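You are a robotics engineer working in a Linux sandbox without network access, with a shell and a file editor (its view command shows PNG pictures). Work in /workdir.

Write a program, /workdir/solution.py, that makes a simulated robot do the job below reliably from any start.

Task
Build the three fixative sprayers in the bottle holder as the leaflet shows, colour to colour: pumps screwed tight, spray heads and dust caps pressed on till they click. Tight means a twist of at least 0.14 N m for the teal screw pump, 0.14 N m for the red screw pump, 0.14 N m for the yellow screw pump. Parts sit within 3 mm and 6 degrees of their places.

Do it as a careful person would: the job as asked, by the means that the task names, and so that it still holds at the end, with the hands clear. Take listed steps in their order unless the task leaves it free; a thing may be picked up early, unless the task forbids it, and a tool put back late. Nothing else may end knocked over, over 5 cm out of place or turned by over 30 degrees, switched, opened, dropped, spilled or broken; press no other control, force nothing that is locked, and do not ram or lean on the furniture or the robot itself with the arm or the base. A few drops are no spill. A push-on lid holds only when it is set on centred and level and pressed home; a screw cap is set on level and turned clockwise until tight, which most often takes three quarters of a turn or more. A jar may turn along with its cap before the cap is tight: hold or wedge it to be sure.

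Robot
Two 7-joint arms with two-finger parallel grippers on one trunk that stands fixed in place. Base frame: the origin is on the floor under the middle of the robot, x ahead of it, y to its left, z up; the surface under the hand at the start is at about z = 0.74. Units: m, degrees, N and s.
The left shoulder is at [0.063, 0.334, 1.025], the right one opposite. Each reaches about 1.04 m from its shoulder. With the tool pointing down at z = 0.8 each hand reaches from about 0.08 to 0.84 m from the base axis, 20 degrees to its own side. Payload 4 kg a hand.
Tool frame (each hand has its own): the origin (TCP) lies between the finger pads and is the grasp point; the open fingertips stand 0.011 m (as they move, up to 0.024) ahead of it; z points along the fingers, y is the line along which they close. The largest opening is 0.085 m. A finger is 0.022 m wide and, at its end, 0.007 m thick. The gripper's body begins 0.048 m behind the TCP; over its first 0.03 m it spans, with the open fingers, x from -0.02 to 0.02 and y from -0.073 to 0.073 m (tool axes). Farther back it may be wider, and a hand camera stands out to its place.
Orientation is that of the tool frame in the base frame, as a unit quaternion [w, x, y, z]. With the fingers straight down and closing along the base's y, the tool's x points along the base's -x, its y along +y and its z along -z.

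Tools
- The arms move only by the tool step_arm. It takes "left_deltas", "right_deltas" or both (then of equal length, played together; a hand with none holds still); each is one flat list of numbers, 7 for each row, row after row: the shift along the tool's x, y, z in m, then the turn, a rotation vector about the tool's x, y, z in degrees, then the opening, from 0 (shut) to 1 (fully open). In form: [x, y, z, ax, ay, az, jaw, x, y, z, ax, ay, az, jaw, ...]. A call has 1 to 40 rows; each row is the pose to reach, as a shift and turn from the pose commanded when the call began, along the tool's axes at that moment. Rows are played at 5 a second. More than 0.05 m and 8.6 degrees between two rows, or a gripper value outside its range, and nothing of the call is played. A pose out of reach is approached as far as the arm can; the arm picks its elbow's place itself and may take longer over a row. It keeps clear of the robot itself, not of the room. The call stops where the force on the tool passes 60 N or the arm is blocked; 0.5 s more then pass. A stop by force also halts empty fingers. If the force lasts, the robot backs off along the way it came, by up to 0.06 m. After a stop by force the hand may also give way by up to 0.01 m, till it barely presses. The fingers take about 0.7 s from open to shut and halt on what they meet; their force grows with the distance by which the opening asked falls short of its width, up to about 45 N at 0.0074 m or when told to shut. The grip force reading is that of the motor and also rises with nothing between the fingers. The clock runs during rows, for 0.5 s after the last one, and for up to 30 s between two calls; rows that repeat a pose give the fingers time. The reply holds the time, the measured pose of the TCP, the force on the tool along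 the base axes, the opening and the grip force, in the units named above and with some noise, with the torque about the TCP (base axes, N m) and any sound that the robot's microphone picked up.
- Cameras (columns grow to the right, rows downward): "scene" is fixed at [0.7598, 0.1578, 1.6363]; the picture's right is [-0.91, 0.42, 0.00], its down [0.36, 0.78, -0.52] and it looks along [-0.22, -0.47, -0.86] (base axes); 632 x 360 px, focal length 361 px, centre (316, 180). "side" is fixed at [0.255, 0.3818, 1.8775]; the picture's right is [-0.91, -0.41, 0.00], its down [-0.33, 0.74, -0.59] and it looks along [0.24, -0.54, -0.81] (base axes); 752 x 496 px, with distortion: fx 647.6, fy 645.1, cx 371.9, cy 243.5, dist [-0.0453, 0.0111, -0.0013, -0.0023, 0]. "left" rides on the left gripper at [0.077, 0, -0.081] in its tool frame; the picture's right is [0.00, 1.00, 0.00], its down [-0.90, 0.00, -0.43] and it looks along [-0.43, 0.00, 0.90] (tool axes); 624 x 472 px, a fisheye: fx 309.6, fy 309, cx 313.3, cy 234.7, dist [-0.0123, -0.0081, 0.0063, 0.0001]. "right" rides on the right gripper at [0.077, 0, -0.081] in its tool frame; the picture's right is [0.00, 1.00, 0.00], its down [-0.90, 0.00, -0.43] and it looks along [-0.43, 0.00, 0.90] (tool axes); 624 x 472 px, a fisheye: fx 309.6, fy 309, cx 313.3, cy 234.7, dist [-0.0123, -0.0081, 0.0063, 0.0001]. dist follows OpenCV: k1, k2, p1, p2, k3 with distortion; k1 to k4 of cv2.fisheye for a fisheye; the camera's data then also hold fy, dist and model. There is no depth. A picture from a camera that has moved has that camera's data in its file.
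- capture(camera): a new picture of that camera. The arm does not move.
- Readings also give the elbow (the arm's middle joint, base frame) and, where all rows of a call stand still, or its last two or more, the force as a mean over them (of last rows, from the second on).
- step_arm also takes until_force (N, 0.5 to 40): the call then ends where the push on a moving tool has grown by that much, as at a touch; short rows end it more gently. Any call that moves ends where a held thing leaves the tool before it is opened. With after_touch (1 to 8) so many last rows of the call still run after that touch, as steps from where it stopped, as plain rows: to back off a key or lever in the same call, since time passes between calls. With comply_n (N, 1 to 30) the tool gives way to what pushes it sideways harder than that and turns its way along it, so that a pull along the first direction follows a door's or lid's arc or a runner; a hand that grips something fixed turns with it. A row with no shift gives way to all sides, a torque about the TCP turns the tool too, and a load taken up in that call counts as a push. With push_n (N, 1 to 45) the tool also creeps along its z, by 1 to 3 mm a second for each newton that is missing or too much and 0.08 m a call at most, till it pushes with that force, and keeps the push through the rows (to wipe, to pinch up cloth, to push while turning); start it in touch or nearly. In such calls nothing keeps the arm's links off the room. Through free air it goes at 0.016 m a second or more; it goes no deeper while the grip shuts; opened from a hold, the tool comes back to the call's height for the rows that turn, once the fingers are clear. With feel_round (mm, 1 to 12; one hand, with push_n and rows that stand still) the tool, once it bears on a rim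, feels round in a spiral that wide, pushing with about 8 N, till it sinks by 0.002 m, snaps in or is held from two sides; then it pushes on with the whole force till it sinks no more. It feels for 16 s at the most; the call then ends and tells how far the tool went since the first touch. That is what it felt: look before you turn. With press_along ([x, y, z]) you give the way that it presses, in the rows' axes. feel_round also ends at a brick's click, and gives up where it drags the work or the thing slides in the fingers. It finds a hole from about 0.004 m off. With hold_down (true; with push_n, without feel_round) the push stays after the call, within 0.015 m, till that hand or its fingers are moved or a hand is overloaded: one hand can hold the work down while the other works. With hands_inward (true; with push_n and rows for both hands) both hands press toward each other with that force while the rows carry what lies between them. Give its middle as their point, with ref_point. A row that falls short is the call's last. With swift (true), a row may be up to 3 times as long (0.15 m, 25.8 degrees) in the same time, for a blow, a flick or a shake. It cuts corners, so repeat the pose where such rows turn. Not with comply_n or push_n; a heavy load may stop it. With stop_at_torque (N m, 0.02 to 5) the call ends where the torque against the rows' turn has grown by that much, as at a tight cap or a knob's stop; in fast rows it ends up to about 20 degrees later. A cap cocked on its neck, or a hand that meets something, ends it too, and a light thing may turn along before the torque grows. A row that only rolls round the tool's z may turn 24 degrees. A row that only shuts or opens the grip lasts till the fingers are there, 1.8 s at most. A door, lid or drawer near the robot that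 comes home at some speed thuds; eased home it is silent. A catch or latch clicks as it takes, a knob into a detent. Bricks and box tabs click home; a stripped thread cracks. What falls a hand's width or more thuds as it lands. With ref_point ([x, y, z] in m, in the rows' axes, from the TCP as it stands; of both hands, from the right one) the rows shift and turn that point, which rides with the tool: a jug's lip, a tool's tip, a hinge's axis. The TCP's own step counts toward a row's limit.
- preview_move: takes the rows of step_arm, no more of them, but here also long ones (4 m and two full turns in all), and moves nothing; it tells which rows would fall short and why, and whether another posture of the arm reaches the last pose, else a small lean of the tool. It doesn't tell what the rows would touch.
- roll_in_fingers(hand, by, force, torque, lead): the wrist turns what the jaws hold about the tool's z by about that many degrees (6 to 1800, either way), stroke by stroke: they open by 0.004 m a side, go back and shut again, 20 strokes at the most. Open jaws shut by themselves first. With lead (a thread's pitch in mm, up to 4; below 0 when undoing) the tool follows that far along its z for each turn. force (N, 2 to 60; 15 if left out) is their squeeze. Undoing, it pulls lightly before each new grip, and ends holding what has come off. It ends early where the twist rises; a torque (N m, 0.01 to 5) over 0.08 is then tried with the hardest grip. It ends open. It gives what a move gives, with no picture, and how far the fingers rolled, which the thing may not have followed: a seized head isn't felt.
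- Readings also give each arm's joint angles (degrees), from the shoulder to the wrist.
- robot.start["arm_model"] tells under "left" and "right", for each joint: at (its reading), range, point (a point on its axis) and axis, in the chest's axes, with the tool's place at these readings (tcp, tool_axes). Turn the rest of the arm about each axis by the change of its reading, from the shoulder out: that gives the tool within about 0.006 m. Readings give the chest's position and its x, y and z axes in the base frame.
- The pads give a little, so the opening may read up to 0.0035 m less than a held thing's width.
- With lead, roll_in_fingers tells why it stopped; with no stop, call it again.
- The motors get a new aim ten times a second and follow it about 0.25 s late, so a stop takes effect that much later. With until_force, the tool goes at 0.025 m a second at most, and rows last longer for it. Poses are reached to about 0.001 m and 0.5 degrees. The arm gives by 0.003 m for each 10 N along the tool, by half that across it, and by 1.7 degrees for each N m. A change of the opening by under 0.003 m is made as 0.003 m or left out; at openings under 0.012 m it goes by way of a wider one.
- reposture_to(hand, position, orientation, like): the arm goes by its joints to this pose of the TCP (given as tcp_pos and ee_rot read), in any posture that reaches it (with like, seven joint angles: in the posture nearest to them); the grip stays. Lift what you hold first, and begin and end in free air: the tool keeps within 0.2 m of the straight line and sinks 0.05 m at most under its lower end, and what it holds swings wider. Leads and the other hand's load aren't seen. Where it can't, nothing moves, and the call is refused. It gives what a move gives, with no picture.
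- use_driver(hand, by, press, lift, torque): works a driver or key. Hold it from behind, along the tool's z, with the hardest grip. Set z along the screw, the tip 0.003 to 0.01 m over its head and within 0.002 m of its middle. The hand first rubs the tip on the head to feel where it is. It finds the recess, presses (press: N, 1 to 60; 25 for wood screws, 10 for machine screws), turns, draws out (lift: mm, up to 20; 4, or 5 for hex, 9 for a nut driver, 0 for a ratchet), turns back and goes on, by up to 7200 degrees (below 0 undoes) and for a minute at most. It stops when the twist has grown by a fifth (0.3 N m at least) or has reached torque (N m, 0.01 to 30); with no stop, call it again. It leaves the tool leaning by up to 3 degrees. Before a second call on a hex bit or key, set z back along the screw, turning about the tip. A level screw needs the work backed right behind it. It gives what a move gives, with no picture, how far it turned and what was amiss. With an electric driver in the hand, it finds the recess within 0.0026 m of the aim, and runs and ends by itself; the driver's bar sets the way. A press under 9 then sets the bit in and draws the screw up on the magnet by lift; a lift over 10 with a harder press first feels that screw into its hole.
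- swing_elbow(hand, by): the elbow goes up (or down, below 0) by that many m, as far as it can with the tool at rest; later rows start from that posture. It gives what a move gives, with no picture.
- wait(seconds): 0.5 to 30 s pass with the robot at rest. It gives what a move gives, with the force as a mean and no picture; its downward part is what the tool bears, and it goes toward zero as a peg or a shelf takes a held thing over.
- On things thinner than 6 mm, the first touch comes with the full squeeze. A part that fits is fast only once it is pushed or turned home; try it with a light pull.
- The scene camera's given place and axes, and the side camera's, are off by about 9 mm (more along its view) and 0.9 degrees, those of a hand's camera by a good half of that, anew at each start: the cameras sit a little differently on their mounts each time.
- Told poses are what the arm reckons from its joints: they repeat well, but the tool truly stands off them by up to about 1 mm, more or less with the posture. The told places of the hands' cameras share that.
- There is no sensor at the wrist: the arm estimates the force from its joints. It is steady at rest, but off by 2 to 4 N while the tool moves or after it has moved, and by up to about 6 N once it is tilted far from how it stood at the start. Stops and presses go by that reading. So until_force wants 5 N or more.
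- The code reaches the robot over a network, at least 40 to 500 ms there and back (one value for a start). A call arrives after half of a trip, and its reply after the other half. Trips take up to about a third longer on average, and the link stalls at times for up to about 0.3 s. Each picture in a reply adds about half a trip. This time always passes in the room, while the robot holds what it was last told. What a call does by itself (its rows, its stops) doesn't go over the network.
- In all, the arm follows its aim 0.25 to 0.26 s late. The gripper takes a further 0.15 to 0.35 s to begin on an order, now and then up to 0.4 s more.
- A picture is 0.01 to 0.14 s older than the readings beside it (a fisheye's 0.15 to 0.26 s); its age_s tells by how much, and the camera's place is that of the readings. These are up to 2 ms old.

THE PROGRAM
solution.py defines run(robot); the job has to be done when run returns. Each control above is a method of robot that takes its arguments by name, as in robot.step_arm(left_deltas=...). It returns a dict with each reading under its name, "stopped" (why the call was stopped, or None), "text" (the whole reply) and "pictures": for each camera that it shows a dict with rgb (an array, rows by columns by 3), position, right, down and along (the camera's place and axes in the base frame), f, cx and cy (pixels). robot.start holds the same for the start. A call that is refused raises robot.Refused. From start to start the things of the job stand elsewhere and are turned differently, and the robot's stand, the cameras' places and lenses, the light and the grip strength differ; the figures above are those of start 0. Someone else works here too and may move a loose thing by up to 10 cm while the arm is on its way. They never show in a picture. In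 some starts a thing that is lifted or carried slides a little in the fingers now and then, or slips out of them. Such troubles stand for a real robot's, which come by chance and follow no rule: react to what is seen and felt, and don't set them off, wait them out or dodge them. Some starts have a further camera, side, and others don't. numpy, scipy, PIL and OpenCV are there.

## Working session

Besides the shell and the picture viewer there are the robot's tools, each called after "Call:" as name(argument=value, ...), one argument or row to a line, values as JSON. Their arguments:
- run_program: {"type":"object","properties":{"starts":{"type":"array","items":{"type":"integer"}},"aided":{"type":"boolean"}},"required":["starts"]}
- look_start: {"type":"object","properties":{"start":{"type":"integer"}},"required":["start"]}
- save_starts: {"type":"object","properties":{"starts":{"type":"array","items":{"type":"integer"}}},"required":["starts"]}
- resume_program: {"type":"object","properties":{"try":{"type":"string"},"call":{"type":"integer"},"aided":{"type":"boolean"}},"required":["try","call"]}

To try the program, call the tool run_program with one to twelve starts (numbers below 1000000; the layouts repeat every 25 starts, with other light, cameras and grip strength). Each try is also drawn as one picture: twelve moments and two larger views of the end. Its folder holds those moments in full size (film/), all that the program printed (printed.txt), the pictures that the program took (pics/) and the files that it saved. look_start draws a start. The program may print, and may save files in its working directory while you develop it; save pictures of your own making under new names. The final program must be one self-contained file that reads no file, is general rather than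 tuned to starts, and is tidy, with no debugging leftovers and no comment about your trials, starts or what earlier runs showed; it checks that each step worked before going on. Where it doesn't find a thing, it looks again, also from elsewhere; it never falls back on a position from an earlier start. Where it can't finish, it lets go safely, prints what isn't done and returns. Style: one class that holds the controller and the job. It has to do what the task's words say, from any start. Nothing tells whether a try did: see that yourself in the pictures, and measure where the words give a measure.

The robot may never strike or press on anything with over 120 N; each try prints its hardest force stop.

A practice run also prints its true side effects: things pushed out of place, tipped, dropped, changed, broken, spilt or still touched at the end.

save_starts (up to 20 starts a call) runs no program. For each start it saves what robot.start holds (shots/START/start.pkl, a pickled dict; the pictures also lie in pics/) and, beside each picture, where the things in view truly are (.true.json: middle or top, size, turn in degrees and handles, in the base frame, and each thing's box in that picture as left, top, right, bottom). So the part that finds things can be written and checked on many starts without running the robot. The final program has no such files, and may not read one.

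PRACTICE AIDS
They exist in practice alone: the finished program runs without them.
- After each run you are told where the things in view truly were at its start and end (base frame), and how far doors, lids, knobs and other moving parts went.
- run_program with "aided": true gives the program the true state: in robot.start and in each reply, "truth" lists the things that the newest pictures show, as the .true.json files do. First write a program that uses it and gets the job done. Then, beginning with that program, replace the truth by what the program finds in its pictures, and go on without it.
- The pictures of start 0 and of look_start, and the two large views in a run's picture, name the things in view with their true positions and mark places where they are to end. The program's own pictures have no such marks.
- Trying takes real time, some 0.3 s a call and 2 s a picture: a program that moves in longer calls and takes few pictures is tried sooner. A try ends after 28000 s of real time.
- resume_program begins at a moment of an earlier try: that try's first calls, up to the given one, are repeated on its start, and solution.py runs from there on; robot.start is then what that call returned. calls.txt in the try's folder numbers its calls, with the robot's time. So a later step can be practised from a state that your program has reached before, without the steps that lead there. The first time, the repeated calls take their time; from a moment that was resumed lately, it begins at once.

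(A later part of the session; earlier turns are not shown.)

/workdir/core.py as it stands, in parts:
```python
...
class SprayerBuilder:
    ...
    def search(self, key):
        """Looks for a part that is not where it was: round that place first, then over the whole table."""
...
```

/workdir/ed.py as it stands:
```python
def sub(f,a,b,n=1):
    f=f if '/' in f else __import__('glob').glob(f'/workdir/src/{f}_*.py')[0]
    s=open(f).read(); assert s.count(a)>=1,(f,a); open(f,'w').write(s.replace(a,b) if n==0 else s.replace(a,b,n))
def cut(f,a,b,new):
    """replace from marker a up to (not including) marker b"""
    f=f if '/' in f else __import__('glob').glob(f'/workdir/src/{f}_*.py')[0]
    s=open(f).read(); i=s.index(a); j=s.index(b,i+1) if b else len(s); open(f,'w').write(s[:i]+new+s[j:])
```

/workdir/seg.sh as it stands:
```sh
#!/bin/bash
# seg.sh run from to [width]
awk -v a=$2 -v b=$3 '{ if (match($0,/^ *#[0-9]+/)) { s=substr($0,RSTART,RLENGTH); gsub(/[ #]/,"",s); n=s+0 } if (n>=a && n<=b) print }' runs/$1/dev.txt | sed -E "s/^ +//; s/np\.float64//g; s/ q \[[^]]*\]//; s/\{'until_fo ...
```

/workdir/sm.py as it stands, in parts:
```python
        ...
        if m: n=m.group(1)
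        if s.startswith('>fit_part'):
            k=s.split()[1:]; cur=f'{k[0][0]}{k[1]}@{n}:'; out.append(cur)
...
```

Call:
run_program(
  starts=[16,17,18,19,20,21,22,23],
  aided=true,
)

```text
start 16: the program ran to its end; ended at 1738 s after 789 calls; force stops 0; side effects: none; picture: runs/026_start16/film.png
truly, at the start (base frame, m): small teal bottle middle [0.666, -0.112, 0.796], turned -18.0 degrees; small red bottle middle [0.379, -0.257, 0.796], turned -82.0 degrees; small yellow bottle middle [0.462, -0.417, 0.796], turned 82.0 degrees; teal screw pump middle [0.45, -0.739, 0.753], turned -20.0 degrees; teal spray head middle [0.487, -0.174, 0.748], turned -28.0 degrees; teal dust cap middle [0.712, -0.191, 0.754], turned 157.0 degrees; red screw pump middle [0.738, -0.199, 0.753], turned -46.0 degrees; red spray head middle [0.479, -0.114, 0.748], turned 20.0 degrees; red dust cap middle [0.678, -0.499, 0.754], turned 106.0 degrees; yellow screw pump middle [0.566, -0.482, 0.754], turned 45.0 degrees; yellow spray head middle [0.525, -0.309, 0.748], turned 103.0 degrees; yellow dust cap middle [0.48, -0.292, 0.754], turned 50.0 degrees; red hand rest stick middle [0.634, 0.071, 0.758], turned 0.0 degrees; dust trough middle [0.634, 0.128, 0.763], turned 0.0 degrees; pump stand middle [0.521, -0.632, 0.786], turned 6.0 degrees; grey batten rest middle [0.634, 0.16, 0.749], turned -90.0 degrees
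truly, at the end (base frame, m): small teal bottle middle [0.599, -0.254, 0.804], turned 38.0 degrees; small red bottle middle [0.599, -0.34, 0.804], turned -132.0 degrees; small yellow bottle middle [0.599, -0.424, 0.804], turned 53.0 degrees; teal screw pump middle [0.599, -0.254, 0.823], turned -146.0 degrees; teal spray head middle [0.599, -0.254, 0.88], turned -37.0 degrees; teal dust cap middle [0.599, -0.254, 0.878], turned 154.0 degrees; red screw pump middle [0.599, -0.34, 0.823], turned -19.0 degrees; red spray head middle [0.599, -0.34, 0.88], turned -15.0 degrees; red dust cap middle [0.599, -0.34, 0.878], turned 34.0 degrees; yellow screw pump middle [0.599, -0.424, 0.823], turned -88.0 degrees; yellow spray head middle [0.599, -0.424, 0.88], turned -149.0 degrees; yellow dust cap middle [0.599, -0.424, 0.878], turned 35.0 degrees; easel base middle [0.609, 0.45, 0.755], turned -90.0 degrees; ledge rail middle [0.634, 0.245, 0.766], turned 0.0 degrees; pump stand middle [0.521, -0.632, 0.786], turned 6.0 degrees; top rail middle [0.634, 0.188, 0.759], turned 0.0 degrees
All three sprayers are built.
calls 789 pics 119 clock 1737.9 real 1849 done 12

start 17: the program ran to its end; ended at 1834 s after 752 calls; force stops 0; side effects: none; picture: runs/026_start17/film.png
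truly, at the start (base frame, m): small teal bottle middle [0.494, -0.348, 0.796], turned -3.0 degrees; small red bottle middle [0.771, -0.42, 0.796], turned -80.0 degrees; small yellow bottle middle [0.589, -0.338, 0.796], turned 158.0 degrees; teal screw pump middle [0.681, -0.537, 0.753], turned -11.0 degrees; teal spray head middle [0.587, -0.476, 0.748], turned -134.0 degrees; teal dust cap middle [0.423, -0.485, 0.754], turned 30.0 degrees; red screw pump middle [0.642, -0.652, 0.753], turned 133.0 degrees; red spray head middle [0.677, 0.056, 0.748], turned 82.0 degrees; red dust cap middle [0.577, -0.218, 0.754], turned -2.0 degrees; yellow screw pump middle [0.728, -0.645, 0.759], turned -87.0 degrees; yellow spray head middle [0.756, -0.216, 0.748], turned 120.0 degrees; yellow dust cap middle [0.551, -0.418, 0.754], turned 122.0 degrees; pump stand middle [0.723, -0.586, 0.786], turned -22.0 degrees; red hand rest stick middle [0.684, 0.121, 0.758], turned 0.0 degrees; dust trough middle [0.684, 0.178, 0.763], turned 0.0 degrees
truly, at the end (base frame, m): small teal bottle middle [0.649, -0.205, 0.804], turned -72.0 degrees; small red bottle middle [0.649, -0.29, 0.804], turned -50.0 degrees; small yellow bottle middle [0.649, -0.375, 0.804], turned -22.0 degrees; teal screw pump middle [0.649, -0.205, 0.823], turned 74.0 degrees; teal dust cap middle [0.649, -0.205, 0.878], turned 64.0 degrees; red screw pump middle [0.649, -0.29, 0.823], turned 128.0 degrees; red spray head middle [0.649, -0.29, 0.88], turned 46.0 degrees; red dust cap middle [0.649, -0.29, 0.878], turned -105.0 degrees; yellow screw pump middle [0.649, -0.375, 0.823], turned 157.0 degrees; yellow spray head middle [0.649, -0.375, 0.88], turned 99.0 degrees; yellow dust cap middle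 [0.649, -0.375, 0.878], turned 1.0 degrees; ledge rail middle [0.684, 0.295, 0.766], turned 0.0 degrees; easel base middle [0.66, 0.5, 0.755], turned -90.0 degrees; top rail middle [0.684, 0.238, 0.759], turned 0.0 degrees; pump stand middle [0.723, -0.586, 0.786], turned -22.0 degrees
All three sprayers are built.
calls 752 pics 119 clock 1833.8 real 1892 done 12

start 18: the program ran to its end; ended at 1792 s after 789 calls; force stops 0; side effects: spray yellow bottle on the floor; picture: runs/026_start18/film.png
truly, at the start (base frame, m): small teal bottle middle [0.707, -0.28, 0.796], turned -141.0 degrees; small red bottle middle [0.546, -0.116, 0.796], turned 28.0 degrees; small yellow bottle middle [0.567, -0.026, 0.796], turned -58.0 degrees; teal screw pump middle [0.719, -0.41, 0.753], turned 143.0 degrees; teal spray head middle [0.708, -0.193, 0.748], turned -36.0 degrees; teal dust cap middle [0.774, -0.633, 0.754], turned 79.0 degrees; red screw pump middle [0.542, -0.632, 0.753], turned 109.0 degrees; red spray head middle [0.663, -0.428, 0.748], turned -23.0 degrees; red dust cap middle [0.482, -0.287, 0.754], turned 122.0 degrees; yellow screw pump middle [0.464, -0.607, 0.753], turned -160.0 degrees; yellow spray head middle [0.649, -0.067, 0.748], turned -21.0 degrees; yellow dust cap middle [0.5, -0.43, 0.754], turned -65.0 degrees; pump stand middle [0.606, -0.56, 0.786], turned -1.0 degrees; red hand rest stick middle [0.634, 0.071, 0.758], turned 0.0 degrees; dust trough middle [0.634, 0.128, 0.763], turned 0.0 degrees
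truly, at the end (base frame, m): small teal bottle middle [0.599, -0.255, 0.804], turned -56.0 degrees; small red bottle middle [0.599, -0.341, 0.804], turned -113.0 degrees; small yellow bottle middle [0.226, -0.34, 0.02], turned 64.0 degrees; teal screw pump middle [0.599, -0.255, 0.823], turned -126.0 degrees; teal spray head middle [0.599, -0.255, 0.88], turned -37.0 degrees; teal dust cap middle [0.599, -0.255, 0.878], turned 117.0 degrees; red screw pump middle [0.599, -0.341, 0.823], turned 159.0 degrees; red spray head middle [0.599, -0.341, 0.88], turned -23.0 degrees; red dust cap middle [0.599, -0.341, 0.878], turned 130.0 degrees; yellow screw pump middle [0.464, -0.607, 0.753], turned -160.0 degrees; yellow spray head middle [0.649, -0.067, 0.748], turned -21.0 degrees; yellow dust cap middle [0.5, -0.43, 0.754], turned -65.0 degrees; pump stand middle [0.606, -0.56, 0.786], turned -1.0 degrees; easel base middle [0.61, 0.45, 0.755], turned -90.0 degrees; ledge rail middle [0.634, 0.245, 0.766], turned 0.0 degrees; top rail middle [0.634, 0.188, 0.759], turned 0.0 degrees
Not done: yellow bottle, yellow pump, yellow head, yellow cap
calls 789 pics 247 clock 1791.6 real 1899 done 8

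start 19: the program ran to its end; ended at 1445 s after 669 calls; force stops 0; side effects: none; picture: runs/026_start19/film.png
truly, at the start (base frame, m): small teal bottle middle [0.468, -0.172, 0.796], turned -142.0 degrees; small red bottle middle [0.749, -0.002, 0.796], turned -92.0 degrees; small yellow bottle middle [0.726, -0.195, 0.796], turned -7.0 degrees; teal screw pump middle [0.664, -0.349, 0.753], turned -6.0 degrees; teal spray head middle [0.721, -0.471, 0.748], turned 151.0 degrees; teal dust cap middle [0.654, -0.22, 0.754], turned -97.0 degrees; red screw pump middle [0.507, -0.617, 0.759], turned 47.0 degrees; red spray head middle [0.497, -0.25, 0.748], turned -47.0 degrees; red dust cap middle [0.726, -0.389, 0.754], turned 5.0 degrees; yellow screw pump middle [0.562, -0.459, 0.753], turned -102.0 degrees; yellow spray head middle [0.709, -0.267, 0.748], turned 174.0 degrees; yellow dust cap middle [0.423, -0.328, 0.754], turned 77.0 degrees; pump stand middle [0.498, -0.563, 0.786], turned 6.0 degrees; red hand rest stick middle [0.634, 0.121, 0.758], turned 0.0 degrees; dust trough middle [0.634, 0.178, 0.763], turned 0.0 degrees; grey batten rest middle [0.634, 0.21, 0.749], turned -90.0 degrees
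truly, at the end (base frame, m): small teal bottle middle [0.6, -0.204, 0.804], turned -54.0 degrees; small red bottle middle [0.599, -0.289, 0.804], turned -74.0 degrees; small yellow bottle middle [0.599, -0.374, 0.804], turned 10.0 degrees; teal screw pump middle [0.6, -0.204, 0.823], turned 96.0 degrees; teal spray head middle [0.6, -0.204, 0.88], turned -179.0 degrees; teal dust cap middle [0.6, -0.204, 0.878], turned -120.0 degrees; red screw pump middle [0.599, -0.289, 0.823], turned -73.0 degrees; red spray head middle [0.599, -0.289, 0.88], turned 53.0 degrees; red dust cap middle [0.599, -0.289, 0.878], turned 17.0 degrees; yellow screw pump middle [0.599, -0.374, 0.823], turned 15.0 degrees; yellow spray head middle [0.599, -0.374, 0.88], turned 167.0 degrees; yellow dust cap middle [0.599, -0.374, 0.878], turned 115.0 degrees; pump stand middle [0.498, -0.563, 0.786], turned 6.0 degrees; ledge rail middle [0.634, 0.295, 0.766], turned 0.0 degrees; easel base middle [0.609, 0.5, 0.755], turned -90.0 degrees; top rail middle [0.634, 0.238, 0.759], turned 0.0 degrees
All three sprayers are built.
calls 669 pics 108 clock 1444.6 real 1537 done 12

start 20: the program ran to its end; ended at 1937 s after 869 calls; force stops 7, the hardest at 91 N; side effects: none; picture: runs/026_start20/film.png
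truly, at the start (base frame, m): small teal bottle middle [0.743, -0.248, 0.796], turned -154.0 degrees; small red bottle middle [0.726, -0.152, 0.796], turned -77.0 degrees; small yellow bottle middle [0.466, -0.071, 0.796], turned 112.0 degrees; teal screw pump middle [0.76, -0.339, 0.753], turned 86.0 degrees; teal spray head middle [0.651, -0.001, 0.748], turned 61.0 degrees; teal dust cap middle [0.688, -0.438, 0.754], turned -6.0 degrees; red screw pump middle [0.553, -0.239, 0.753], turned 103.0 degrees; red spray head middle [0.637, -0.061, 0.748], turned 155.0 degrees; red dust cap middle [0.557, -0.373, 0.754], turned -52.0 degrees; yellow screw pump middle [0.758, -0.457, 0.753], turned 2.0 degrees; yellow spray head middle [0.852, -0.064, 0.748], turned 130.0 degrees; yellow dust cap middle [0.448, -0.311, 0.754], turned -68.0 degrees; pump stand middle [0.68, -0.535, 0.786], turned -6.0 degrees; red hand rest stick middle [0.684, 0.121, 0.758], turned 0.0 degrees; dust trough middle [0.684, 0.178, 0.763], turned 0.0 degrees
truly, at the end (base frame, m): small teal bottle middle [0.65, -0.205, 0.804], turned -124.0 degrees; small red bottle middle [0.65, -0.29, 0.804], turned -84.0 degrees; small yellow bottle middle [0.649, -0.374, 0.804], turned 86.0 degrees; teal screw pump middle [0.65, -0.205, 0.823], turned -177.0 degrees; teal spray head middle [0.65, -0.205, 0.88], turned 46.0 degrees; teal dust cap middle [0.65, -0.205, 0.878], turned -14.0 degrees; red screw pump middle [0.65, -0.29, 0.823], turned -41.0 degrees; red spray head middle [0.65, -0.29, 0.88], turned 130.0 degrees; red dust cap middle [0.65, -0.29, 0.878], turned -14.0 degrees; yellow screw pump middle [0.649, -0.374, 0.823], turned 86.0 degrees; yellow spray head middle [0.649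, -0.374, 0.88], turned 175.0 degrees; yellow dust cap middle [0.649, -0.374, 0.878], turned 46.0 degrees; pump stand middle [0.68, -0.535, 0.786], turned -6.0 degrees; ledge rail middle [0.684, 0.295, 0.766], turned 0.0 degrees; easel base middle [0.66, 0.5, 0.755], turned -90.0 degrees; top rail middle [0.684, 0.238, 0.759], turned 0.0 degrees
All three sprayers are built.
calls 869 pics 136 clock 1936.8 real 2028 done 12

start 21: the program ran to its end; ended at 1996 s after 864 calls; force stops 0; side effects: none; picture: runs/026_start21/film.png
truly, at the start (base frame, m): small teal bottle middle [0.684, -0.072, 0.796], turned 171.0 degrees; small red bottle middle [0.565, -0.211, 0.796], turned 105.0 degrees; small yellow bottle middle [0.875, -0.01, 0.796], turned -63.0 degrees; teal screw pump middle [0.672, -0.586, 0.759], turned -49.0 degrees; teal spray head middle [0.56, -0.162, 0.748], turned 81.0 degrees; teal dust cap middle [0.741, -0.197, 0.754], turned -139.0 degrees; red screw pump middle [0.583, -0.434, 0.753], turned 88.0 degrees; red spray head middle [0.518, -0.031, 0.748], turned 135.0 degrees; red dust cap middle [0.558, -0.342, 0.754], turned -150.0 degrees; yellow screw pump middle [0.589, -0.587, 0.753], turned -75.0 degrees; yellow spray head middle [0.573, -0.083, 0.748], turned 63.0 degrees; yellow dust cap middle [0.601, -0.121, 0.754], turned -175.0 degrees; easel base middle [0.66, 0.5, 0.755], turned -90.0 degrees; ledge rail middle [0.684, 0.295, 0.766], turned 0.0 degrees; pump stand middle [0.658, -0.516, 0.786], turned -24.0 degrees; top rail middle [0.684, 0.238, 0.759], turned 0.0 degrees
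truly, at the end (base frame, m): small teal bottle middle [0.65, -0.205, 0.804], turned 170.0 degrees; small red bottle middle [0.649, -0.289, 0.804], turned 40.0 degrees; small yellow bottle middle [0.649, -0.375, 0.804], turned -99.0 degrees; teal screw pump middle [0.65, -0.205, 0.823], turned 172.0 degrees; teal spray head middle [0.621, -0.191, 0.778], turned 76.0 degrees; teal dust cap middle [0.741, -0.197, 0.754], turned -139.0 degrees; red screw pump middle [0.649, -0.289, 0.823], turned -80.0 degrees; red spray head middle [0.649, -0.289, 0.88], turned 107.0 degrees; red dust cap middle [0.649, -0.289, 0.878], turned 109.0 degrees; yellow screw pump middle [0.649, -0.375, 0.823], turned 144.0 degrees; yellow spray head middle [0.649, -0.375, 0.88], turned 34.0 degrees; yellow dust cap middle [0.649, -0.375, 0.878], turned 164.0 degrees; pump stand middle [0.658, -0.516, 0.786], turned -24.0 degrees; ledge rail middle [0.684, 0.295, 0.766], turned 0.0 degrees; easel base middle [0.66, 0.5, 0.755], turned -90.0 degrees; top rail middle [0.684, 0.238, 0.759], turned 0.0 degrees
Not done: teal head, teal cap
calls 862 pics 208 clock 1996.2 real 2022 done 10

start 22: the program ran to its end; ended at 1741 s after 757 calls; force stops 0; side effects: none; picture: runs/026_start22/film.png
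truly, at the start (base frame, m): small teal bottle middle [0.726, -0.173, 0.796], turned -41.0 degrees; small red bottle middle [0.813, -0.217, 0.796], turned 59.0 degrees; small yellow bottle middle [0.731, -0.051, 0.796], turned 117.0 degrees; teal screw pump middle [0.639, -0.551, 0.753], turned 78.0 degrees; teal spray head middle [0.576, -0.158, 0.748], turned 120.0 degrees; teal dust cap middle [0.61, -0.244, 0.754], turned 144.0 degrees; red screw pump middle [0.552, -0.295, 0.753], turned 80.0 degrees; red spray head middle [0.507, -0.087, 0.748], turned 149.0 degrees; red dust cap middle [0.622, -0.668, 0.754], turned 88.0 degrees; yellow screw pump middle [0.816, -0.327, 0.753], turned -8.0 degrees; yellow spray head middle [0.777, -0.397, 0.748], turned 89.0 degrees; yellow dust cap middle [0.644, -0.413, 0.754], turned 32.0 degrees; pump stand middle [0.727, -0.549, 0.786], turned 24.0 degrees
truly, at the end (base frame, m): small teal bottle middle [0.699, -0.254, 0.804], turned -44.0 degrees; small red bottle middle [0.699, -0.34, 0.804], turned 15.0 degrees; small yellow bottle middle [0.699, -0.425, 0.804], turned -108.0 degrees; teal screw pump middle [0.699, -0.254, 0.823], turned -175.0 degrees; teal spray head middle [0.699, -0.254, 0.88], turned 66.0 degrees; teal dust cap middle [0.699, -0.254, 0.878], turned 114.0 degrees; red screw pump middle [0.699, -0.34, 0.823], turned 125.0 degrees; red spray head middle [0.699, -0.34, 0.88], turned 114.0 degrees; red dust cap middle [0.699, -0.34, 0.878], turned 149.0 degrees; yellow screw pump middle [0.699, -0.425, 0.823], turned 16.0 degrees; yellow spray head middle [0.699, -0.425, 0.881], turned 96.0 degrees; yellow dust cap middle [0.699, -0.425, 0.878], turned -70.0 degrees; pump stand middle [0.727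, -0.549, 0.786], turned 24.0 degrees
All three sprayers are built.
calls 757 pics 105 clock 1741.2 real 1851 done 12

start 23: the program ran to its end; ended at 1559 s after 675 calls; force stops 0; side effects: none; picture: runs/026_start23/film.png
truly, at the start (base frame, m): small teal bottle middle [0.427, -0.297, 0.796], turned -41.0 degrees; small red bottle middle [0.63, -0.105, 0.796], turned -5.0 degrees; small yellow bottle middle [0.421, -0.205, 0.796], turned 155.0 degrees; teal screw pump middle [0.524, -0.354, 0.753], turned 170.0 degrees; teal spray head middle [0.519, 0.026, 0.748], turned 108.0 degrees; teal dust cap middle [0.394, -0.411, 0.754], turned -84.0 degrees; red screw pump middle [0.675, -0.683, 0.753], turned 166.0 degrees; red spray head middle [0.549, -0.414, 0.748], turned 88.0 degrees; red dust cap middle [0.525, -0.25, 0.754], turned -73.0 degrees; yellow screw pump middle [0.615, -0.617, 0.753], turned 74.0 degrees; yellow spray head middle [0.705, -0.272, 0.748], turned -107.0 degrees; yellow dust cap middle [0.517, -0.482, 0.754], turned 68.0 degrees; red hand rest stick middle [0.634, 0.121, 0.758], turned 0.0 degrees; dust trough middle [0.634, 0.178, 0.763], turned 0.0 degrees; grey batten rest middle [0.635, 0.21, 0.749], turned -90.0 degrees; top rail middle [0.634, 0.238, 0.759], turned 0.0 degrees
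truly, at the end (base frame, m): small teal bottle middle [0.599, -0.204, 0.804], turned -27.0 degrees; small red bottle middle [0.599, -0.29, 0.804], turned 8.0 degrees; small yellow bottle middle [0.599, -0.376, 0.804], turned 17.0 degrees; teal screw pump middle [0.599, -0.204, 0.823], turned 81.0 degrees; teal spray head middle [0.599, -0.204, 0.88], turned 83.0 degrees; teal dust cap middle [0.599, -0.204, 0.878], turned -70.0 degrees; red screw pump middle [0.599, -0.29, 0.823], turned -84.0 degrees; red spray head middle [0.599, -0.29, 0.88], turned 133.0 degrees; red dust cap middle [0.599, -0.29, 0.878], turned 122.0 degrees; yellow screw pump middle [0.599, -0.376, 0.823], turned 159.0 degrees; yellow spray head middle [0.599, -0.376, 0.88], turned -113.0 degrees; yellow dust cap middle [0.599, -0.376, 0.878], turned 50.0 degrees; ledge rail middle [0.634, 0.295, 0.766], turned 0.0 degrees; easel base middle [0.61, 0.5, 0.755], turned -90.0 degrees; top rail middle [0.634, 0.238, 0.759], turned 0.0 degrees; grey batten rest middle [0.634, 0.21, 0.749], turned -90.0 degrees
All three sprayers are built.
calls 675 pics 99 clock 1559.1 real 1641 done 12
```

```bash
cd /workdir && python3 sm.py 026
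```

```text
Traceback (most recent call last):
  File "/workdir/sm.py", line 22, in <module>
    elif s.startswith('<stroke'): out[-1]+=' %.2f'%float(re.sub(r'[^-\d.]','',s[8:].replace('np.float64',''))[:6]) if hard else '.'
                                                   ~~~~~^^^^^^^^^^^^^^^^^^^^^^^^^^^^^^^^^^^^^^^^^^^^^^^^^^^^^^^^^^
ValueError: could not convert string to float: '0.380.'
```

```bash
cd /workdir && grep -nE "hardest|stopped in" runs/026_start20/dev.txt | grep -vE "until_force" | awk '!s[$0]++' | grep -E "stopped in" | sed -E 's/np\.float64//g; s/ +/ /g' | cut -c1-330 | head -12
```

```text
277: #155 step 6 {'push_n': 12, 'stop_at_torque': 0.42} 374.5 [0.645, -0.2036, 0.8913] F [0.4, 0.3, 1.2] Tz -0.03 w 0.0192 q [41, 64, 77, 65, 120, -91, -176] stopped in row 2 (right hand): the force on the tool passed its limit at 70 ['right hand out of reach, approached as far as the arm can: row 2 (row 2: joint 7 at its end (1
291: #165 step 6 {'push_n': 12, 'stop_at_torque': 0.42} 393.2 [0.6402, -0.2014, 0.8906] F [1.9, 0.3, 2.4] Tz -0.13 w 0.0192 q [41, 66, 82, 65, 116, -95, -176] stopped in row 2 (right hand): the force on the tool passed its limit at 72 ['right hand out of reach, approached as far as the arm can: row 2 (row 2: joint 7 at its end (
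306: #176 step 6 {'push_n': 12, 'stop_at_torque': 0.42} 413.5 [0.6415, -0.2025, 0.8892] F [1.2, 0.3, 0.2] Tz -0.2 w 0.0196 q [41, 65, 80, 65, 118, -93, -176] stopped in row 2 (right hand): the force on the tool passed its limit at 68 ['right hand out of reach, approached as far as the arm can: row 2 (row 2: joint 7 at its end (1
320: #186 step 6 {'push_n': 12, 'stop_at_torque': 0.42} 432.6 [0.6464, -0.2045, 0.8878] F [0.6, -0.2, 1.7] Tz -0.25 w 0.0196 q [40, 64, 76, 65, 120, -90, -176] stopped in row 2 (right hand): the force on the tool passed its limit at 70 ['right hand out of reach, approached as far as the arm can: row 2 (row 2: joint 7 at its end 
336: #198 step 6 {'push_n': 12, 'stop_at_torque': 0.42} 454.9 [0.6451, -0.2032, 0.8883] F [0.9, 1.3, 1.9] Tz -0.02 w 0.0196 q [40, 64, 76, 65, 120, -90, -176] stopped in row 2 (right hand): the force on the tool passed its limit at 71 ['right hand out of reach, approached as far as the arm can: row 2 (row 2: joint 7 at its end (
359: #217 step 6 {'push_n': 45, 'stop_at_torque': 0.42} 483.6 [0.6491, -0.2051, 0.8869] F [0.4, 0.2, 1.9] Tz -0.11 w 0.0196 q [40, 64, 77, 64, 119, -91, -175] stopped in row 5 (right hand): the force on the tool passed its limit at 91 ['right hand out of reach, approached as far as the arm can: row 5 (row 5: joint 7 at its end (
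383: #237 step 6 {'push_n': 45, 'stop_at_torque': 0.42} 513.2 [0.649, -0.2046, 0.8867] F [-1.6, -1.1, 2.2] Tz -0.12 w 0.0192 q [39, 61, 70, 65, 124, -86, -176] stopped in row 5 (right hand): the force on the tool passed its limit at 71 ['right hand out of reach, approached as far as the arm can: row 5 (row 5: joint 7 at its end 
404: #254 step 6 {'push_n': 45, 'stop_at_torque': 0.42} 536.6 [0.6516, -0.2035, 0.8867] F [-2.1, 0.2, 2.0] Tz -0.1 w 0.0196 q [29, 52, 39, 63, 150, -75, -51] stopped in row 5 (right hand): the torque grew by the amount asked; the com ['stops so far: 7, the hardest at 91 N']
486: #305 step 27 680.4 [0.5752, -0.2741, 0.9594] F [-0.5, 0.0, 0.0] Tz -0.15 w 0.0213 q [42, 17, 36, 126, 24, -2, 84] stopped in row 17 (right hand): the held thing left the tool; the commanded ['stops so far: 7, the hardest at 91 N']
637: #407 step 6 {'push_n': 45, 'stop_at_torque': 0.42} 933.2 [0.6502, -0.2899, 0.8864] F [-0.5, -2.0, 3.0] Tz 0.06 w 0.0192 q [-24, 71, -86, 66, 71, 94, 89] stopped in row 3 (right hand): the torque grew by the amount asked; the com ['stops so far: 7, the hardest at 91 N']
723: #460 step 26 1056.9 [0.5209, -0.1238, 0.838] F [-0.5, 0.5, 1.3] Tz -0.23 w 0.0206 q [31, 58, -31, 82, 62, 88, -150] stopped in row 25 (right hand): the held thing left the tool; the commanded ['stops so far: 7, the hardest at 91 N']
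```

```bash
cd /workdir && python3 - <<'E'
from ed import *
sub('/workdir/sm.py',"""float(re.sub(r'[^-\\d.]','',s[8:].replace('np.float64',''))[:6])""","""float(re.search(r'-?(\\d+\\.?\\d*|inf)',s[8:].replace('np.float64','')).group(0))""")
sub('/workdir/sm.py',"""    if s.startswith('>fit_part'):""","""    if out and m and re.search('passed its limit|blocked|leant|out of reach',s): out[-1]+=' !!FORCE#'+n
        if s.startswith('>fit_part'):""")
E
python3 sm.py 026; grep -E "^ *#" runs/026_start20/dev.txt | grep " q " | awk '{n=substr($1,2)+0} n>=100 && n<=152' | sed -E 's/ +/ /g; s/F \[.*w / w /' | cut -c1-130
```

```text
026_start16 b0@27:+ | b1@42:+ | b2@58: FORCED#66 | b2@68: exT searchT+ | p0@99: exT reloc | p0@118: exT-.... 0.13 0.12 0.38+ | p1@245: reloc | p1@256: exT FORCED#270 thud#271 | p1@272: exT searchT reloc | p1@300: exT-.... 0.22+ | p2@396: reloc SLIP#405 | p2@405: exT searchT-.... 0.20+ | h0@509:- snap aboveT+ | h1@560: exT snap+ | h2@595: FORCED#603 | h2@605: exT searchT+ snap aboveT+ | c0@666: snap+ | c1@694: FORCED#702 thud#703 | c1@704: exT searchT reloc gap0.004 | c1@729: exT snap+ | c2@763: snap+
026_start17 b0@27:+ | b1@42:+ | b2@57: FORCED#65 | b2@67: exT searchT+ | p0@100:-.... 0.29+ | p1@182: FORCED#190 thud#191 | p1@192: exT searchT reloc | p1@220: exT-.... 0.24+ | p2@313: reloc | p2@324: exT-.... 0.23+ | h0@415: exT- snap aboveT+ | h1@474: FORCED#482 thud#483 | h1@484: exT searchT reloc | h1@512: exT GONE take! | h1@523: exT searchT- snap aboveT+ | h2@590: snap+ | c0@616: snap+ | c1@645: snap+ | c2@674: exT FORCED#689 thud#690 | c2@691: exT searchT reloc | c2@718: exT snap+
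026_start18 b0@27:+ | b1@42:+ | b2@57: FORCED#65 | b2@67: thud#74 searchF | b2@114: searchF | b2@162: searchF | b2@210: searchF | b2@258: searchF | b2@306: searchF | b2@354: searchF | b2@402: searchF | b2@450: searchF | p0@498: gap0.002-.... 0.23 0.24+ | p1@604:-.... 0.42+ | h0@682: snap+ | h1@710: snap+ | c0@736: snap+ | c1@763: snap+
026_start19 b0@27: FORCED#35 | b0@37: exT searchT+ | b1@70:+ | b2@85:+ | p0@100: reloc gap0.003 | p0@111: exT-.... 0.30+ | p1@196: reloc | p1@207: exT GONE take! | p1@217: exT searchT-.... 0.23+ | p2@316: gap0.004 FORCED#323 | p2@325: exT searchT !!FORCE#350 repo-.... 0.14+ | h0@427: snap+ | h1@454: exT snap+ | h2@487: FORCED#495 thud#496 | h2@497: exT searchT- snap aboveT+ | c0@559: snap+ | c1@583: FORCED#591 thud#592 | c1@593: exT searchT snap+ | c2@635: exT snap+
026_start20 b0@27:+ | b1@42:+ | b2@57: FORCED#65 thud#66 | b2@67: repo exT searchT reloc gap0.003 | b2@97: exT+ | p0@120: gap0.002- !!FORCE#143. !!FORCE#155. !!FORCE#165. !!FORCE#176. !!FORCE#186. !!FORCE#198. !!FORCE#217 -inf !!FORCE#237 -inf 0.27+ | p1@258: !!FORCE#264 !!FORCE#265 repo exT FORCED#277 thud#278 | p1@279: exT searchT SLIP#305 ins! | p1@305: repo exT searchT-..... 0.31+ | p2@411: reloc | p2@424: exT LOWER! ins! SLIP#460 | p2@460: exT searchT-...... 0.23+ | h0@582: snap+ | h1@610: snap+ | h2@639: reloc take! | h2@643: !!FORCE#652 repo exT searchT reloc take! | h2@663: !!FORCE#673 repo exT searchT reloc | h2@691: exT FORCED#705 thud#706 | h2@707: exT searchT snap+ | c0@747: snap+ | c1@774: snap+ | c2@799: FORCED#807 thud#808 | c2@809: exT searchT reloc | c2@832: exT snap+
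026_start21 b0@27:+ | b1@42: FORCED#50 thud#51 | b1@52: !!FORCE#63 repo exT searchT+ | b2@85:+ | p0@100: reloc | p0@111: exT-.... 0.30+ | p1@203: reloc | p1@214: exT FORCED#231 thud#232 | p1@233: exT searchT-.... 0.33+ | p2@326: reloc | p2@337: exT-.... 0.40+ | h0@425: FORCED#433 thud#434 | h0@435: !!FORCE#444- exT searchT reloc gap0.004 GONE take! | h0@477: !!FORCE#487 repo exT searchT NOPLAN >MAKE_ROOM | h0@494: exT searchT NOPLAN >MAKE_ROOM | h0@509: exT searchT NOPLAN >MAKE_ROOM | h1@524: snap+ | h2@554: snap+ | h0@585: exT searchT NOPLAN >MAKE_ROOM | h0@598: exF exF- searchF | h0@660: exT searchT NOPLAN >MAKE_ROOM | h0@672: exT searchT GONE take! | h0@690: exF exF exF searchF | c1@755: FORCED#763 thud#764 | c1@765: repo exT searchT reloc | c1@793: exT snap+ | c2@830: exT snap+
026_start22 b0@27:+ | b1@42: FORCED#50 | b1@52: exT searchT reloc | b1@79: exF exT searchT+ | b2@120:+ | p0@135:-.... 0.23+ | p1@221: FORCED#229 thud#230 | p1@231: exT searchT reloc | p1@260: exT-.... 0.30+ | p2@355: exT-.... 0.13 0.13 0.12 0.30+ | h0@514: FORCED#522 thud#523 | h0@524: exT searchT snap+ | h1@567:- snap aboveT+ | h2@618: repo snap+ | c0@647: snap+ | c1@675: snap+ | c2@705: gap0.004 FORCED#713 thud#714 | c2@715: exT searchT snap+
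026_start23 b0@27:+ | b1@42:+ | b2@57: FORCED#65 | b2@67: exT searchT+ | p0@100: gap0.002 FORCED#108 | p0@110: exT searchT-.... 0.36+ | p1@213: reloc | p1@226: exT-.... 0.34+ | p2@318:-.... 0.30+ | h0@395:- snap aboveT+ | h1@445: FORCED#454 thud#455 | h1@456: exT searchT- snap aboveT+ | h2@518: snap+ | c0@545: snap+ | c1@570: snap+ | c2@595: exT FORCED#610 thud#611 | c2@612: exT searchT reloc | c2@639: exT snap+
 #100 step 19 245.5 [0.509, -0.0848, 0.8304]  w 0.0851 q [33, 49, -19, 84, 43, 69, 44] 
 #102 step 25 251.5 [0.5038, -0.1255, 0.8307]  w 0.0851 q [31, 32, 6, 112, 3, 20, -68] 
 #103 step 16 255.4 [0.4993, -0.1487, 0.8298]  w 0.0851 q [-6, 34, -23, 123, -49, 6, -94] 
 #105 step 27 262.3 [0.4594, -0.1394, 0.939]  w 0.057 q [56, 10, 27, 133, 54, 6, -64] 
 #106 step 5 264.7 [0.4576, -0.1389, 0.8355]  w 0.057 q [78, 44, 65, 141, 51, -35, -63] 
 #108 step 16 {'until_force': 8} 268.8 [0.4996, -0.128, 0.7771]  w 0.057 q [70, 55, 58, 133, 47, -39, -66] 
 #109 step 3 {'until_force': 8} 270.1 [0.5048, -0.1267, 0.7707]  w 0.057 q [69, 56, 57, 132, 48, -39, -66] 
 #110 step 4 271.9 [0.5046, -0.1267, 0.771]  w 0.0388 q [69, 56, 57, 132, 48, -39, -66] 
 #111 step 4 273.4 [0.5045, -0.1265, 0.777]  w 0.0388 q [70, 55, 58, 132, 50, -38, -67] 
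 #112 step 8 275.7 [0.5043, -0.1272, 0.8574]  w 0.0388 q [70, 37, 56, 130, 68, -22, -77] 
 #113 step 31 283.2 [0.6386, -0.3713, 0.8752]  w 0.0388 q [14, 38, 13, 129, 165, 40, -6] 
 #115 step 2 284.5 [0.6368, -0.3726, 0.8579]  w 0.0388 q [13, 42, 12, 130, 165, 46, -7] 
 #116 step 10 {'until_force': 6} 287.1 [0.6376, -0.3731, 0.8262]  w 10 (right hand): the force on the tool changed by as much as 
 #117 step 4 289.2 [0.6376, -0.3731, 0.8263]  w 0.057 q [13, 48, 11, 130, 164, 52, -8] 
 #118 step 8 291.5 [0.5733, -0.3556, 0.8698]  w 0.057 q [17, 39, 10, 141, 160, 54, -7] 
 #119 step 14 295.9 [0.6204, -0.3218, 0.948]  w 0.0851 q [58, 61, 88, 89, 137, -61, -34] 
 #121 step 24 303.6 [0.7024, -0.3332, 0.8276]  w 0.0473 q [40, 72, 85, 86, 98, -68, -128] 
 #123 step 12 {'until_force': 8} 306.9 [0.7211, -0.3381, 0.7785]  w 0.0473 q [37, 77, 81, 84, 94, -64, -128] 
 #124 step 3 {'until_force': 8} 308.2 [0.7226, -0.3395, 0.7709]  w 0.0473 q [37, 77, 80, 83, 94, -64, -128] 
 #125 step 4 310.1 [0.7227, -0.3391, 0.7711]  w 0.0287 q [37, 77, 80, 83, 94, -64, -128] 
 #126 step 4 311.6 [0.7223, -0.3389, 0.7771]  w 0.0287 q [37, 77, 81, 83, 93, -65, -128] 
 #127 step 8 313.9 [0.7223, -0.3384, 0.8572]  w 0.0287 q [37, 71, 86, 80, 100, -71, -131] 
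 #128 step 31 320.8 [0.6355, -0.1962, 0.9733]  w 0.0287 q [86, 78, 91, 111, 118, -17, -18] 
 #130 step 2 322.2 [0.6361, -0.1966, 0.962]  w 0.0287 q [86, 79, 89, 112, 117, -16, -18] 
 #131 step 23 {'until_force': 6} 327.4 [0.636, -0.1967, 0.8668]  w 23 (right hand): the force on the tool changed by as much as 
 #132 step 4 329.3 [0.636, -0.1966, 0.8668]  w 0.0469 q [84, 87, 79, 112, 109, -9, -21] 
 #133 step 6 331.1 [0.5875, -0.1681, 0.8868]  w 0.0465 q [94, 91, 87, 115, 114, -19, -28] 
 #134 step 14 335.2 [0.6222, -0.1519, 0.9487]  w 0.0851 q [66, 70, 94, 71, 133, -80, -53] 
 #136 step 12 339.4 [0.6507, -0.2047, 0.9257]  w 0.0347 q [38, 58, 70, 61, 127, -90, -6] 
 #137 step 7 {'until_force': 8} 341.5 [0.6497, -0.2049, 0.8987]  w 0.0347 q [39, 60, 69, 64, 126, -87, -5] 
 #138 step 3 {'until_force': 8} 342.8 [0.6506, -0.204, 0.8927]  w 0.0347 q [39, 60, 69, 64, 126, -86, -5] 
 #139 step 4 344.8 [0.6506, -0.2041, 0.8932]  w 0.0196 q [39, 60, 69, 64, 126, -86, -5] 
 #140 step 2 345.9 [0.6507, -0.2043, 0.8932]  w 0.0196 q [39, 60, 69, 64, 126, -86, -5] 
 #141 step 2 346.9 [0.6506, -0.2044, 0.8932]  w 0.0196 q [39, 60, 69, 65, 126, -86, -5] 
 #142 step 6 {'push_n': 12, 'stop_at_torque': 0.42} 351.3 [0.6509, -0.2042, 0.8921]  w 0.0196 q [41, 67, 84, 65, 113, -94, -145] 
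 #143 step 6 {'push_n': 12, 'stop_at_torque': 0.42} 353.2 [0.6502, -0.2044, 0.8915]  w 2: joint 7 at its end (1 is at the shoul']
 #144 step 4 354.7 [0.6504, -0.2045, 0.8915]  w 0.0196 q [41, 75, 100, 65, 99, -105, -176] 
 #145 step 4 356.6 [0.6504, -0.2046, 0.8918]  w 0.0353 q [41, 75, 100, 65, 100, -105, -176] 
 #146 step 2 357.6 [0.6504, -0.2046, 0.8975]  w 0.0353 q [41, 76, 102, 64, 98, -107, -176] 
 #147 step 4 359.7 [0.6505, -0.2043, 0.898]  w 0.0353 q [32, 53, 48, 63, 143, -78, -102] 
 #148 step 4 361.8 [0.6511, -0.2051, 0.8978]  w 0.0353 q [24, 48, 27, 63, 160, -72, -23] 
 #149 step 3 {'until_force': 8} 363.1 [0.65, -0.2041, 0.8919]  w 0.0353 q [26, 49, 30, 64, 156, -73, -21] 
 #150 step 4 365.2 [0.6501, -0.204, 0.892]  w 0.0192 q [26, 49, 30, 63, 156, -73, -21] 
 #151 step 2 366.2 [0.6503, -0.204, 0.892]  w 0.0192 q [26, 50, 30, 63, 156, -74, -21] 
 #152 step 2 367.3 [0.6502, -0.2044, 0.8919]  w 0.0192 q [26, 49, 30, 64, 156, -73, -21] 
```

```bash
cd /workdir && for x in 19:350 20:264 20:265 20:305 20:652 20:673 21:63 21:444 21:487; do s=${x%:*}; n=${x#*:}; grep -E "^ *#($((n-1))|$n|$((n+1))|$((n+2))) " runs/026_start$s/dev.txt | grep " q " | sed -E 's/ +/ /g; s/F \[.*w / w /; s/right hand out of reach, approached as far as the arm can//; s/.stops so far.*//' | cut -c1-200; echo; done; echo flipped calls per run; for d in runs/02[1456]_*; do echo -n "$(basename $d):$(grep -oE ' q \[[^]]*\]' $d/dev.txt | awk -F, '$6<0' | wc -l) "; done
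```

```text
 #349 step 8 815.9 [0.6325, -0.5003, 0.8522]  w 0.0288 q [-25, 70, -44, 34, 39, 102, -8] 
 #350 step 14 819.6 [0.5621, -0.4804, 1.0757]  w 12: joint 6 at its end (1 is at the sho']
 #351 repo 0 827.2 [0.5918, -0.387, 1.1]  w 0.0288 q [-40, 33, -2, 90, -68, 86, 124] 
 #352 step 7 829.3 [0.5908, -0.3862, 0.9781]  w 0.0288 q [-40, 44, -1, 96, -70, 79, 140] 

 #263 step 27 558.8 [0.4602, -0.2712, 0.9386]  w 0.0851 q [78, 47, 106, 127, 115, -59, -134] [
 #264 step 26 562.1 [0.4579, -0.2798, 0.9382]  w 10: joint 6, 7 at its end (1 is at the ', 
 #265 step 10 563.2 [0.4573, -0.282, 0.9653]  w 2: joint 6, 7 at its end (1 is at the sh', 
 #266 repo 0 575.7 [0.4578, -0.2906, 1.099]  w 0.0851 q [-4, -5, 1, 108, -17, 53, -143] [

 #264 step 26 562.1 [0.4579, -0.2798, 0.9382]  w 10: joint 6, 7 at its end (1 is at the ', 
 #265 step 10 563.2 [0.4573, -0.282, 0.9653]  w 2: joint 6, 7 at its end (1 is at the sh', 
 #266 repo 0 575.7 [0.4578, -0.2906, 1.099]  w 0.0851 q [-4, -5, 1, 108, -17, 53, -143] [
 #267 step 11 579.0 [0.4573, -0.2899, 0.8246]  w 0.0851 q [-37, 35, -44, 138, -46, -15, -104] [

 #304 step 8 676.5 [0.4924, -0.261, 0.8579]  w 0.0287 q [-6, 29, -2, 112, -30, 39, 78] [
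 #305 step 27 680.4 [0.5752, -0.2741, 0.9594]  w 17 (right hand): the held thing left the tool; the commanded [
 #306 step 26 686.9 [0.5753, -0.3251, 0.9476]  w 0.0851 q [24, 29, 38, 94, -28, 55, -14] [
 #307 step 10 689.5 [0.5748, -0.3425, 0.9433]  w 0.0851 q [23, 39, 50, 82, -35, 76, -60] [

 #652 step 12 1462.1 [0.5563, -0.152, 1.0325]  w 8: joint 6 at its end (1 is at the shoul', 
 #653 repo 0 1469.3 [0.6798, -0.1199, 1.0987]  w 0.0851 q [6, 49, 0, 28, -29, 99, -101] [
 #654 step 12 1472.4 [0.766, -0.1127, 0.8187]  w 0.0851 q [6, 72, 1, 29, -29, 78, -90] [

 #673 step 12 1517.3 [0.5545, -0.1508, 1.0333]  w 8: joint 6 at its end (1 is at the shoul', 
 #674 repo 0 1524.5 [0.6793, -0.1207, 1.0987]  w 0.0851 q [6, 48, 2, 29, -30, 99, -100] [
 #675 step 12 1527.6 [0.7653, -0.1102, 0.8195]  w 0.0851 q [6, 72, 2, 28, -31, 78, -90] [

 #63 step 12 139.1 [0.5591, -0.1622, 1.0322]  w 8: joint 6 at its end (1 is at the shoul']
 #64 repo 0 145.3 [0.5659, -0.2484, 1.1001]  w 0.0851 q [-7, 28, 1, 66, -28, 90, -81] 
 #65 step 10 148.0 [0.5661, -0.2485, 0.8662]  w 0.0851 q [-8, 40, -1, 90, -33, 58, -63] 

 #444 step 12 1024.7 [0.5861, -0.273, 1.0919]  w 11: joint 6 at its end (1 is at the sho']
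 #445 step 28 1035.2 [0.62, -0.1558, 0.9551]  w 0.0851 q [12, 49, -44, 68, 60, 88, 56] 
 #446 step 3 1036.4 [0.6213, -0.1522, 0.9492]  w 0.0851 q [13, 50, -44, 69, 62, 88, 59] 

 #487 step 12 1132.7 [0.5584, -0.1645, 1.0363]  w 8: joint 6 at its end (1 is at the shoul']
 #488 repo 0 1139.8 [0.6186, -0.2561, 1.1001]  w 0.0851 q [8, 37, 2, 44, -1, 99, -97] 
 #489 step 9 1142.2 [0.6193, -0.2555, 0.9101]  w 0.0851 q [8, 41, 1, 72, 0, 67, -97] 

flipped calls per run
021_start0:6 021_start12:0 021_start13:0 021_start5:0 024_start1:10 024_start2:5 024_start3:0 024_start4:22 025_start10:0 025_start11:1 025_start14:0 025_start15:5 025_start6:6 025_start7:0 025_start8:17 025_start9:0 026_start16:16 026_start17:5 026_start18:0 026_start19:8 026_start20:155 026_start21:12 026_start22:8 026_start23:1 
```

```bash
cd /workdir && ./seg.sh 026_start21 433 700 210 | grep -E "^(>plan|<plan|<confirm|>confirm|<find_parts|<examine|top )" | cut -c1-200 | grep -E "head0|plan|confirm|exam" | head -40; python3 - <<'E'
import re,glob,numpy as np
lo=[];st=[]
for d in sorted(glob.glob('/workdir/runs/02[1456]_*')):
    L=open(d+'/dev.txt').read().split('\n'); prev=None
    for l in L:
        m=re.search(r' q \[([^\]]*)\]',l)
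        if m:
            q=list(map(int,m.group(1).split(',')))
            if 'push_n' in l: lo.append(q[6])
            prev=q
        if '>stroke' in l: st.append((prev[6],prev[2],prev[5]))
st=np.array(st); print(np.percentile(st[:,0],[0,2,5,10,50,90,100]),np.percentile(lo,[0,1,2,5,10])); print(np.percentile(st[:,1],[0,5,50,95,100]))
E
```

```text
top head0 m 0.07 rise -0.2 socket off [ 0.4 0.9 76.3] b[ 650 -205 804]t0 p[ 650 -205 823]t0 h[ 621 -191 778]t0
top head0 m 0.05 rise 1.0 socket off [ 0.5 0.8 77.5] b[ 650 -205 804]t0 p[ 650 -205 823]t0 h[ 621 -191 778]t0
<find_parts None ['head0 [ 0.6205 -0.1904 0.7776] ax [ 0. -0. 1.] m 0.65 | err [-0.5 0.6 -0.4] tilt 0/0' 'cap2 [ 0.6761 -0.0732 0.7531] ax [-0. 0. 1.] m 0.97 | err [ 1.1 0.8 -0.9] tilt 0/0']
<examine True 
>plan head0 [ 0.6206 -0.1871 0.7726] ax [0. 0. 1.] m 0.43 | err [-0.4 3.9 -5.4] tilt 0/0
<plan pose [ 0.6179 -0.1851 0.7995] z [ 0.21 -0.16 -0.97] x [-0.77 0.59 -0.26] w 0.014 open 0.032 gap 0.004 False 
>confirm head0 [ 0.6206 -0.1871 0.7726] ax [0. 0. 1.] m 0.43 | err [-0.4 3.9 -5.4] tilt 0/0 .
<confirm None 
<find_parts None ['head0 [ 0.6186 -0.2253 0.7658] ax [ 0. -0. 1.] m 0.53 | err [ -2.4 -34.3 -12.2] tilt 0/0' 'cap2 [ 0.6759 -0.073 0.7531] ax [-0. -0. 1.] m 1.00 | err [ 0.9 1. -0.9] tilt 0/0']
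<examine True 
>plan head0 [ 0.6211 -0.227 0.7515] ax [0.95 0.27 0.13] m 0.45 | err [ 0.1 -36. -26.5] tilt 82/0
<plan None 
<find_parts None ['head0 [ 0.6185 -0.2236 0.7681] ax [0.03 0.9 0.43] m 0.58 | err [ -2.5 -32.6 -9.9] tilt 64/0' 'cap2 [ 0.6758 -0.0729 0.7538] ax [-0. -0. 1.] m 0.97 | err [ 0.8 1.1 -0.2] tilt 0/0']
<examine True 
>plan head0 [ 0.6189 -0.2239 0.7644] ax [-0. 0. -1.] m 0.41 | err [ -2.1 -32.9 -13.6] tilt 180/0
<plan None 
<find_parts None ['head0 [ 0.6185 -0.2235 0.7694] ax [ 0. -0. 1.] m 0.56 | err [ -2.5 -32.5 -8.6] tilt 0/0' 'cap2 [ 0.6756 -0.073 0.7539] ax [-0. -0. 1.] m 0.99 | err [ 0.6 1. -0.1] tilt 0/0']
<examine True 
>plan head0 [ 0.6189 -0.2224 0.7651] ax [-0. -0. -1.] m 0.47 | err [ -2.1 -31.4 -12.9] tilt 180/0
<plan None 
>plan head1 [ 0.5188 -0.0301 0.7474] ax [-0. -0. 1.] m 0.96 | err [ 0.8 0.9 -0.6] tilt 0/0
<plan pose [ 0.5188 -0.0301 0.7678] z [ 0. 0. -1.] x [0.87 0.5 0. ] w 0.014 open 0.032 gap 0.024 True 
>confirm head1 [ 0.5188 -0.0301 0.7474] ax [-0. -0. 1.] m 0.96 | err [ 0.8 0.9 -0.6] tilt 0/0 .
<confirm head1 [ 0.519 -0.0303 0.7474] ax [ 0. -0. 1.] m 0.88 | err [ 1. 0.7 -0.6] tilt 0/0 
>plan head2 [ 0.5735 -0.0821 0.7475] ax [-0. -0. 1.] m 0.84 | err [ 0.5 0.9 -0.5] tilt 0/0
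<plan pose [ 0.5735 -0.0821 0.7678] z [ 0. 0. -1.] x [0.92 0.38 0. ] w 0.014 open 0.032 gap 0.024 True 
>confirm head2 [ 0.5735 -0.0821 0.7475] ax [-0. -0. 1.] m 0.84 | err [ 0.5 0.9 -0.5] tilt 0/0 .
<confirm head2 [ 0.5739 -0.0823 0.7475] ax [-0. -0. 1.] m 0.88 | err [ 0.9 0.7 -0.5] tilt 0/0 
<find_parts None ['head0 [ 0.6189 -0.2221 0.7671] ax [ 0. -0. 1.] m 0.54 | err [ -2.1 -31.1 -10.9] tilt 0/0' 'cap2 [ 0.6761 -0.0728 0.7532] ax [-0. -0. 1.] m 0.98 | err [ 1.1 1.2 -0.8] tilt 0/0']
<examine True 
>plan head0 [ 0.6187 -0.2246 0.7647] ax [0.09 0.96 0.25] m 0.52 | err [ -2.3 -33.6 -13.3] tilt 75/0
<plan None 
<find_parts None ['head0 [ 0.6189 -0.2228 0.7692] ax [ 0. -0. 1.] m 0.56 | err [ -2.1 -31.8 -8.8] tilt 0/0' 'cap2 [ 0.6762 -0.0726 0.7527] ax [-0. -0. 1.] m 0.98 | err [ 1.2 1.4 -1.3] tilt 0/0']
<examine False 
<find_parts None ['head0 [ 0.8481 -0.2209 0.8346] ax [ 0. -0. 1.] m 0.51 | err [227.1 -29.9 56.6] tilt 0/0' 'cap2 [ 0.6762 -0.0726 0.7527] ax [-0. -0. 1.] m 0.98 | err [ 1.2 1.4 -1.3] tilt 0/0']
<examine False 
top head0 m 0.07 rise -0.2 socket off [ 0.5 0.5 76.3] b[ 650 -205 804]t0 p[ 650 -205 823]t0 h[ 621 -191 778]t0
top head0 m 0.06 rise 2.5 socket off [-0.1 0.6 79. ] b[ 650 -205 804]t0 p[ 650 -205 823]t0 h[ 621 -191 778]t0
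<find_parts None ['head0 [ 0.6167 -0.2085 0.7456] ax [-0.99 0.1 0.14] m 0.61 | err [ -4.3 -17.5 -32.4] tilt 82/0' 'cap0 [ 0.7417 -0.197 0.7534] ax [-0. -0. 1.] m 0.97 | err [ 0.7 -0. -0.6] tilt 0/0' '
<examine True 
[-21.   -15.24  96.    97.   103.   117.   155.  ] [-177. -163. -162. -160. -158.]
[-98.  -96.  -87.  -20.2  69. ]
```

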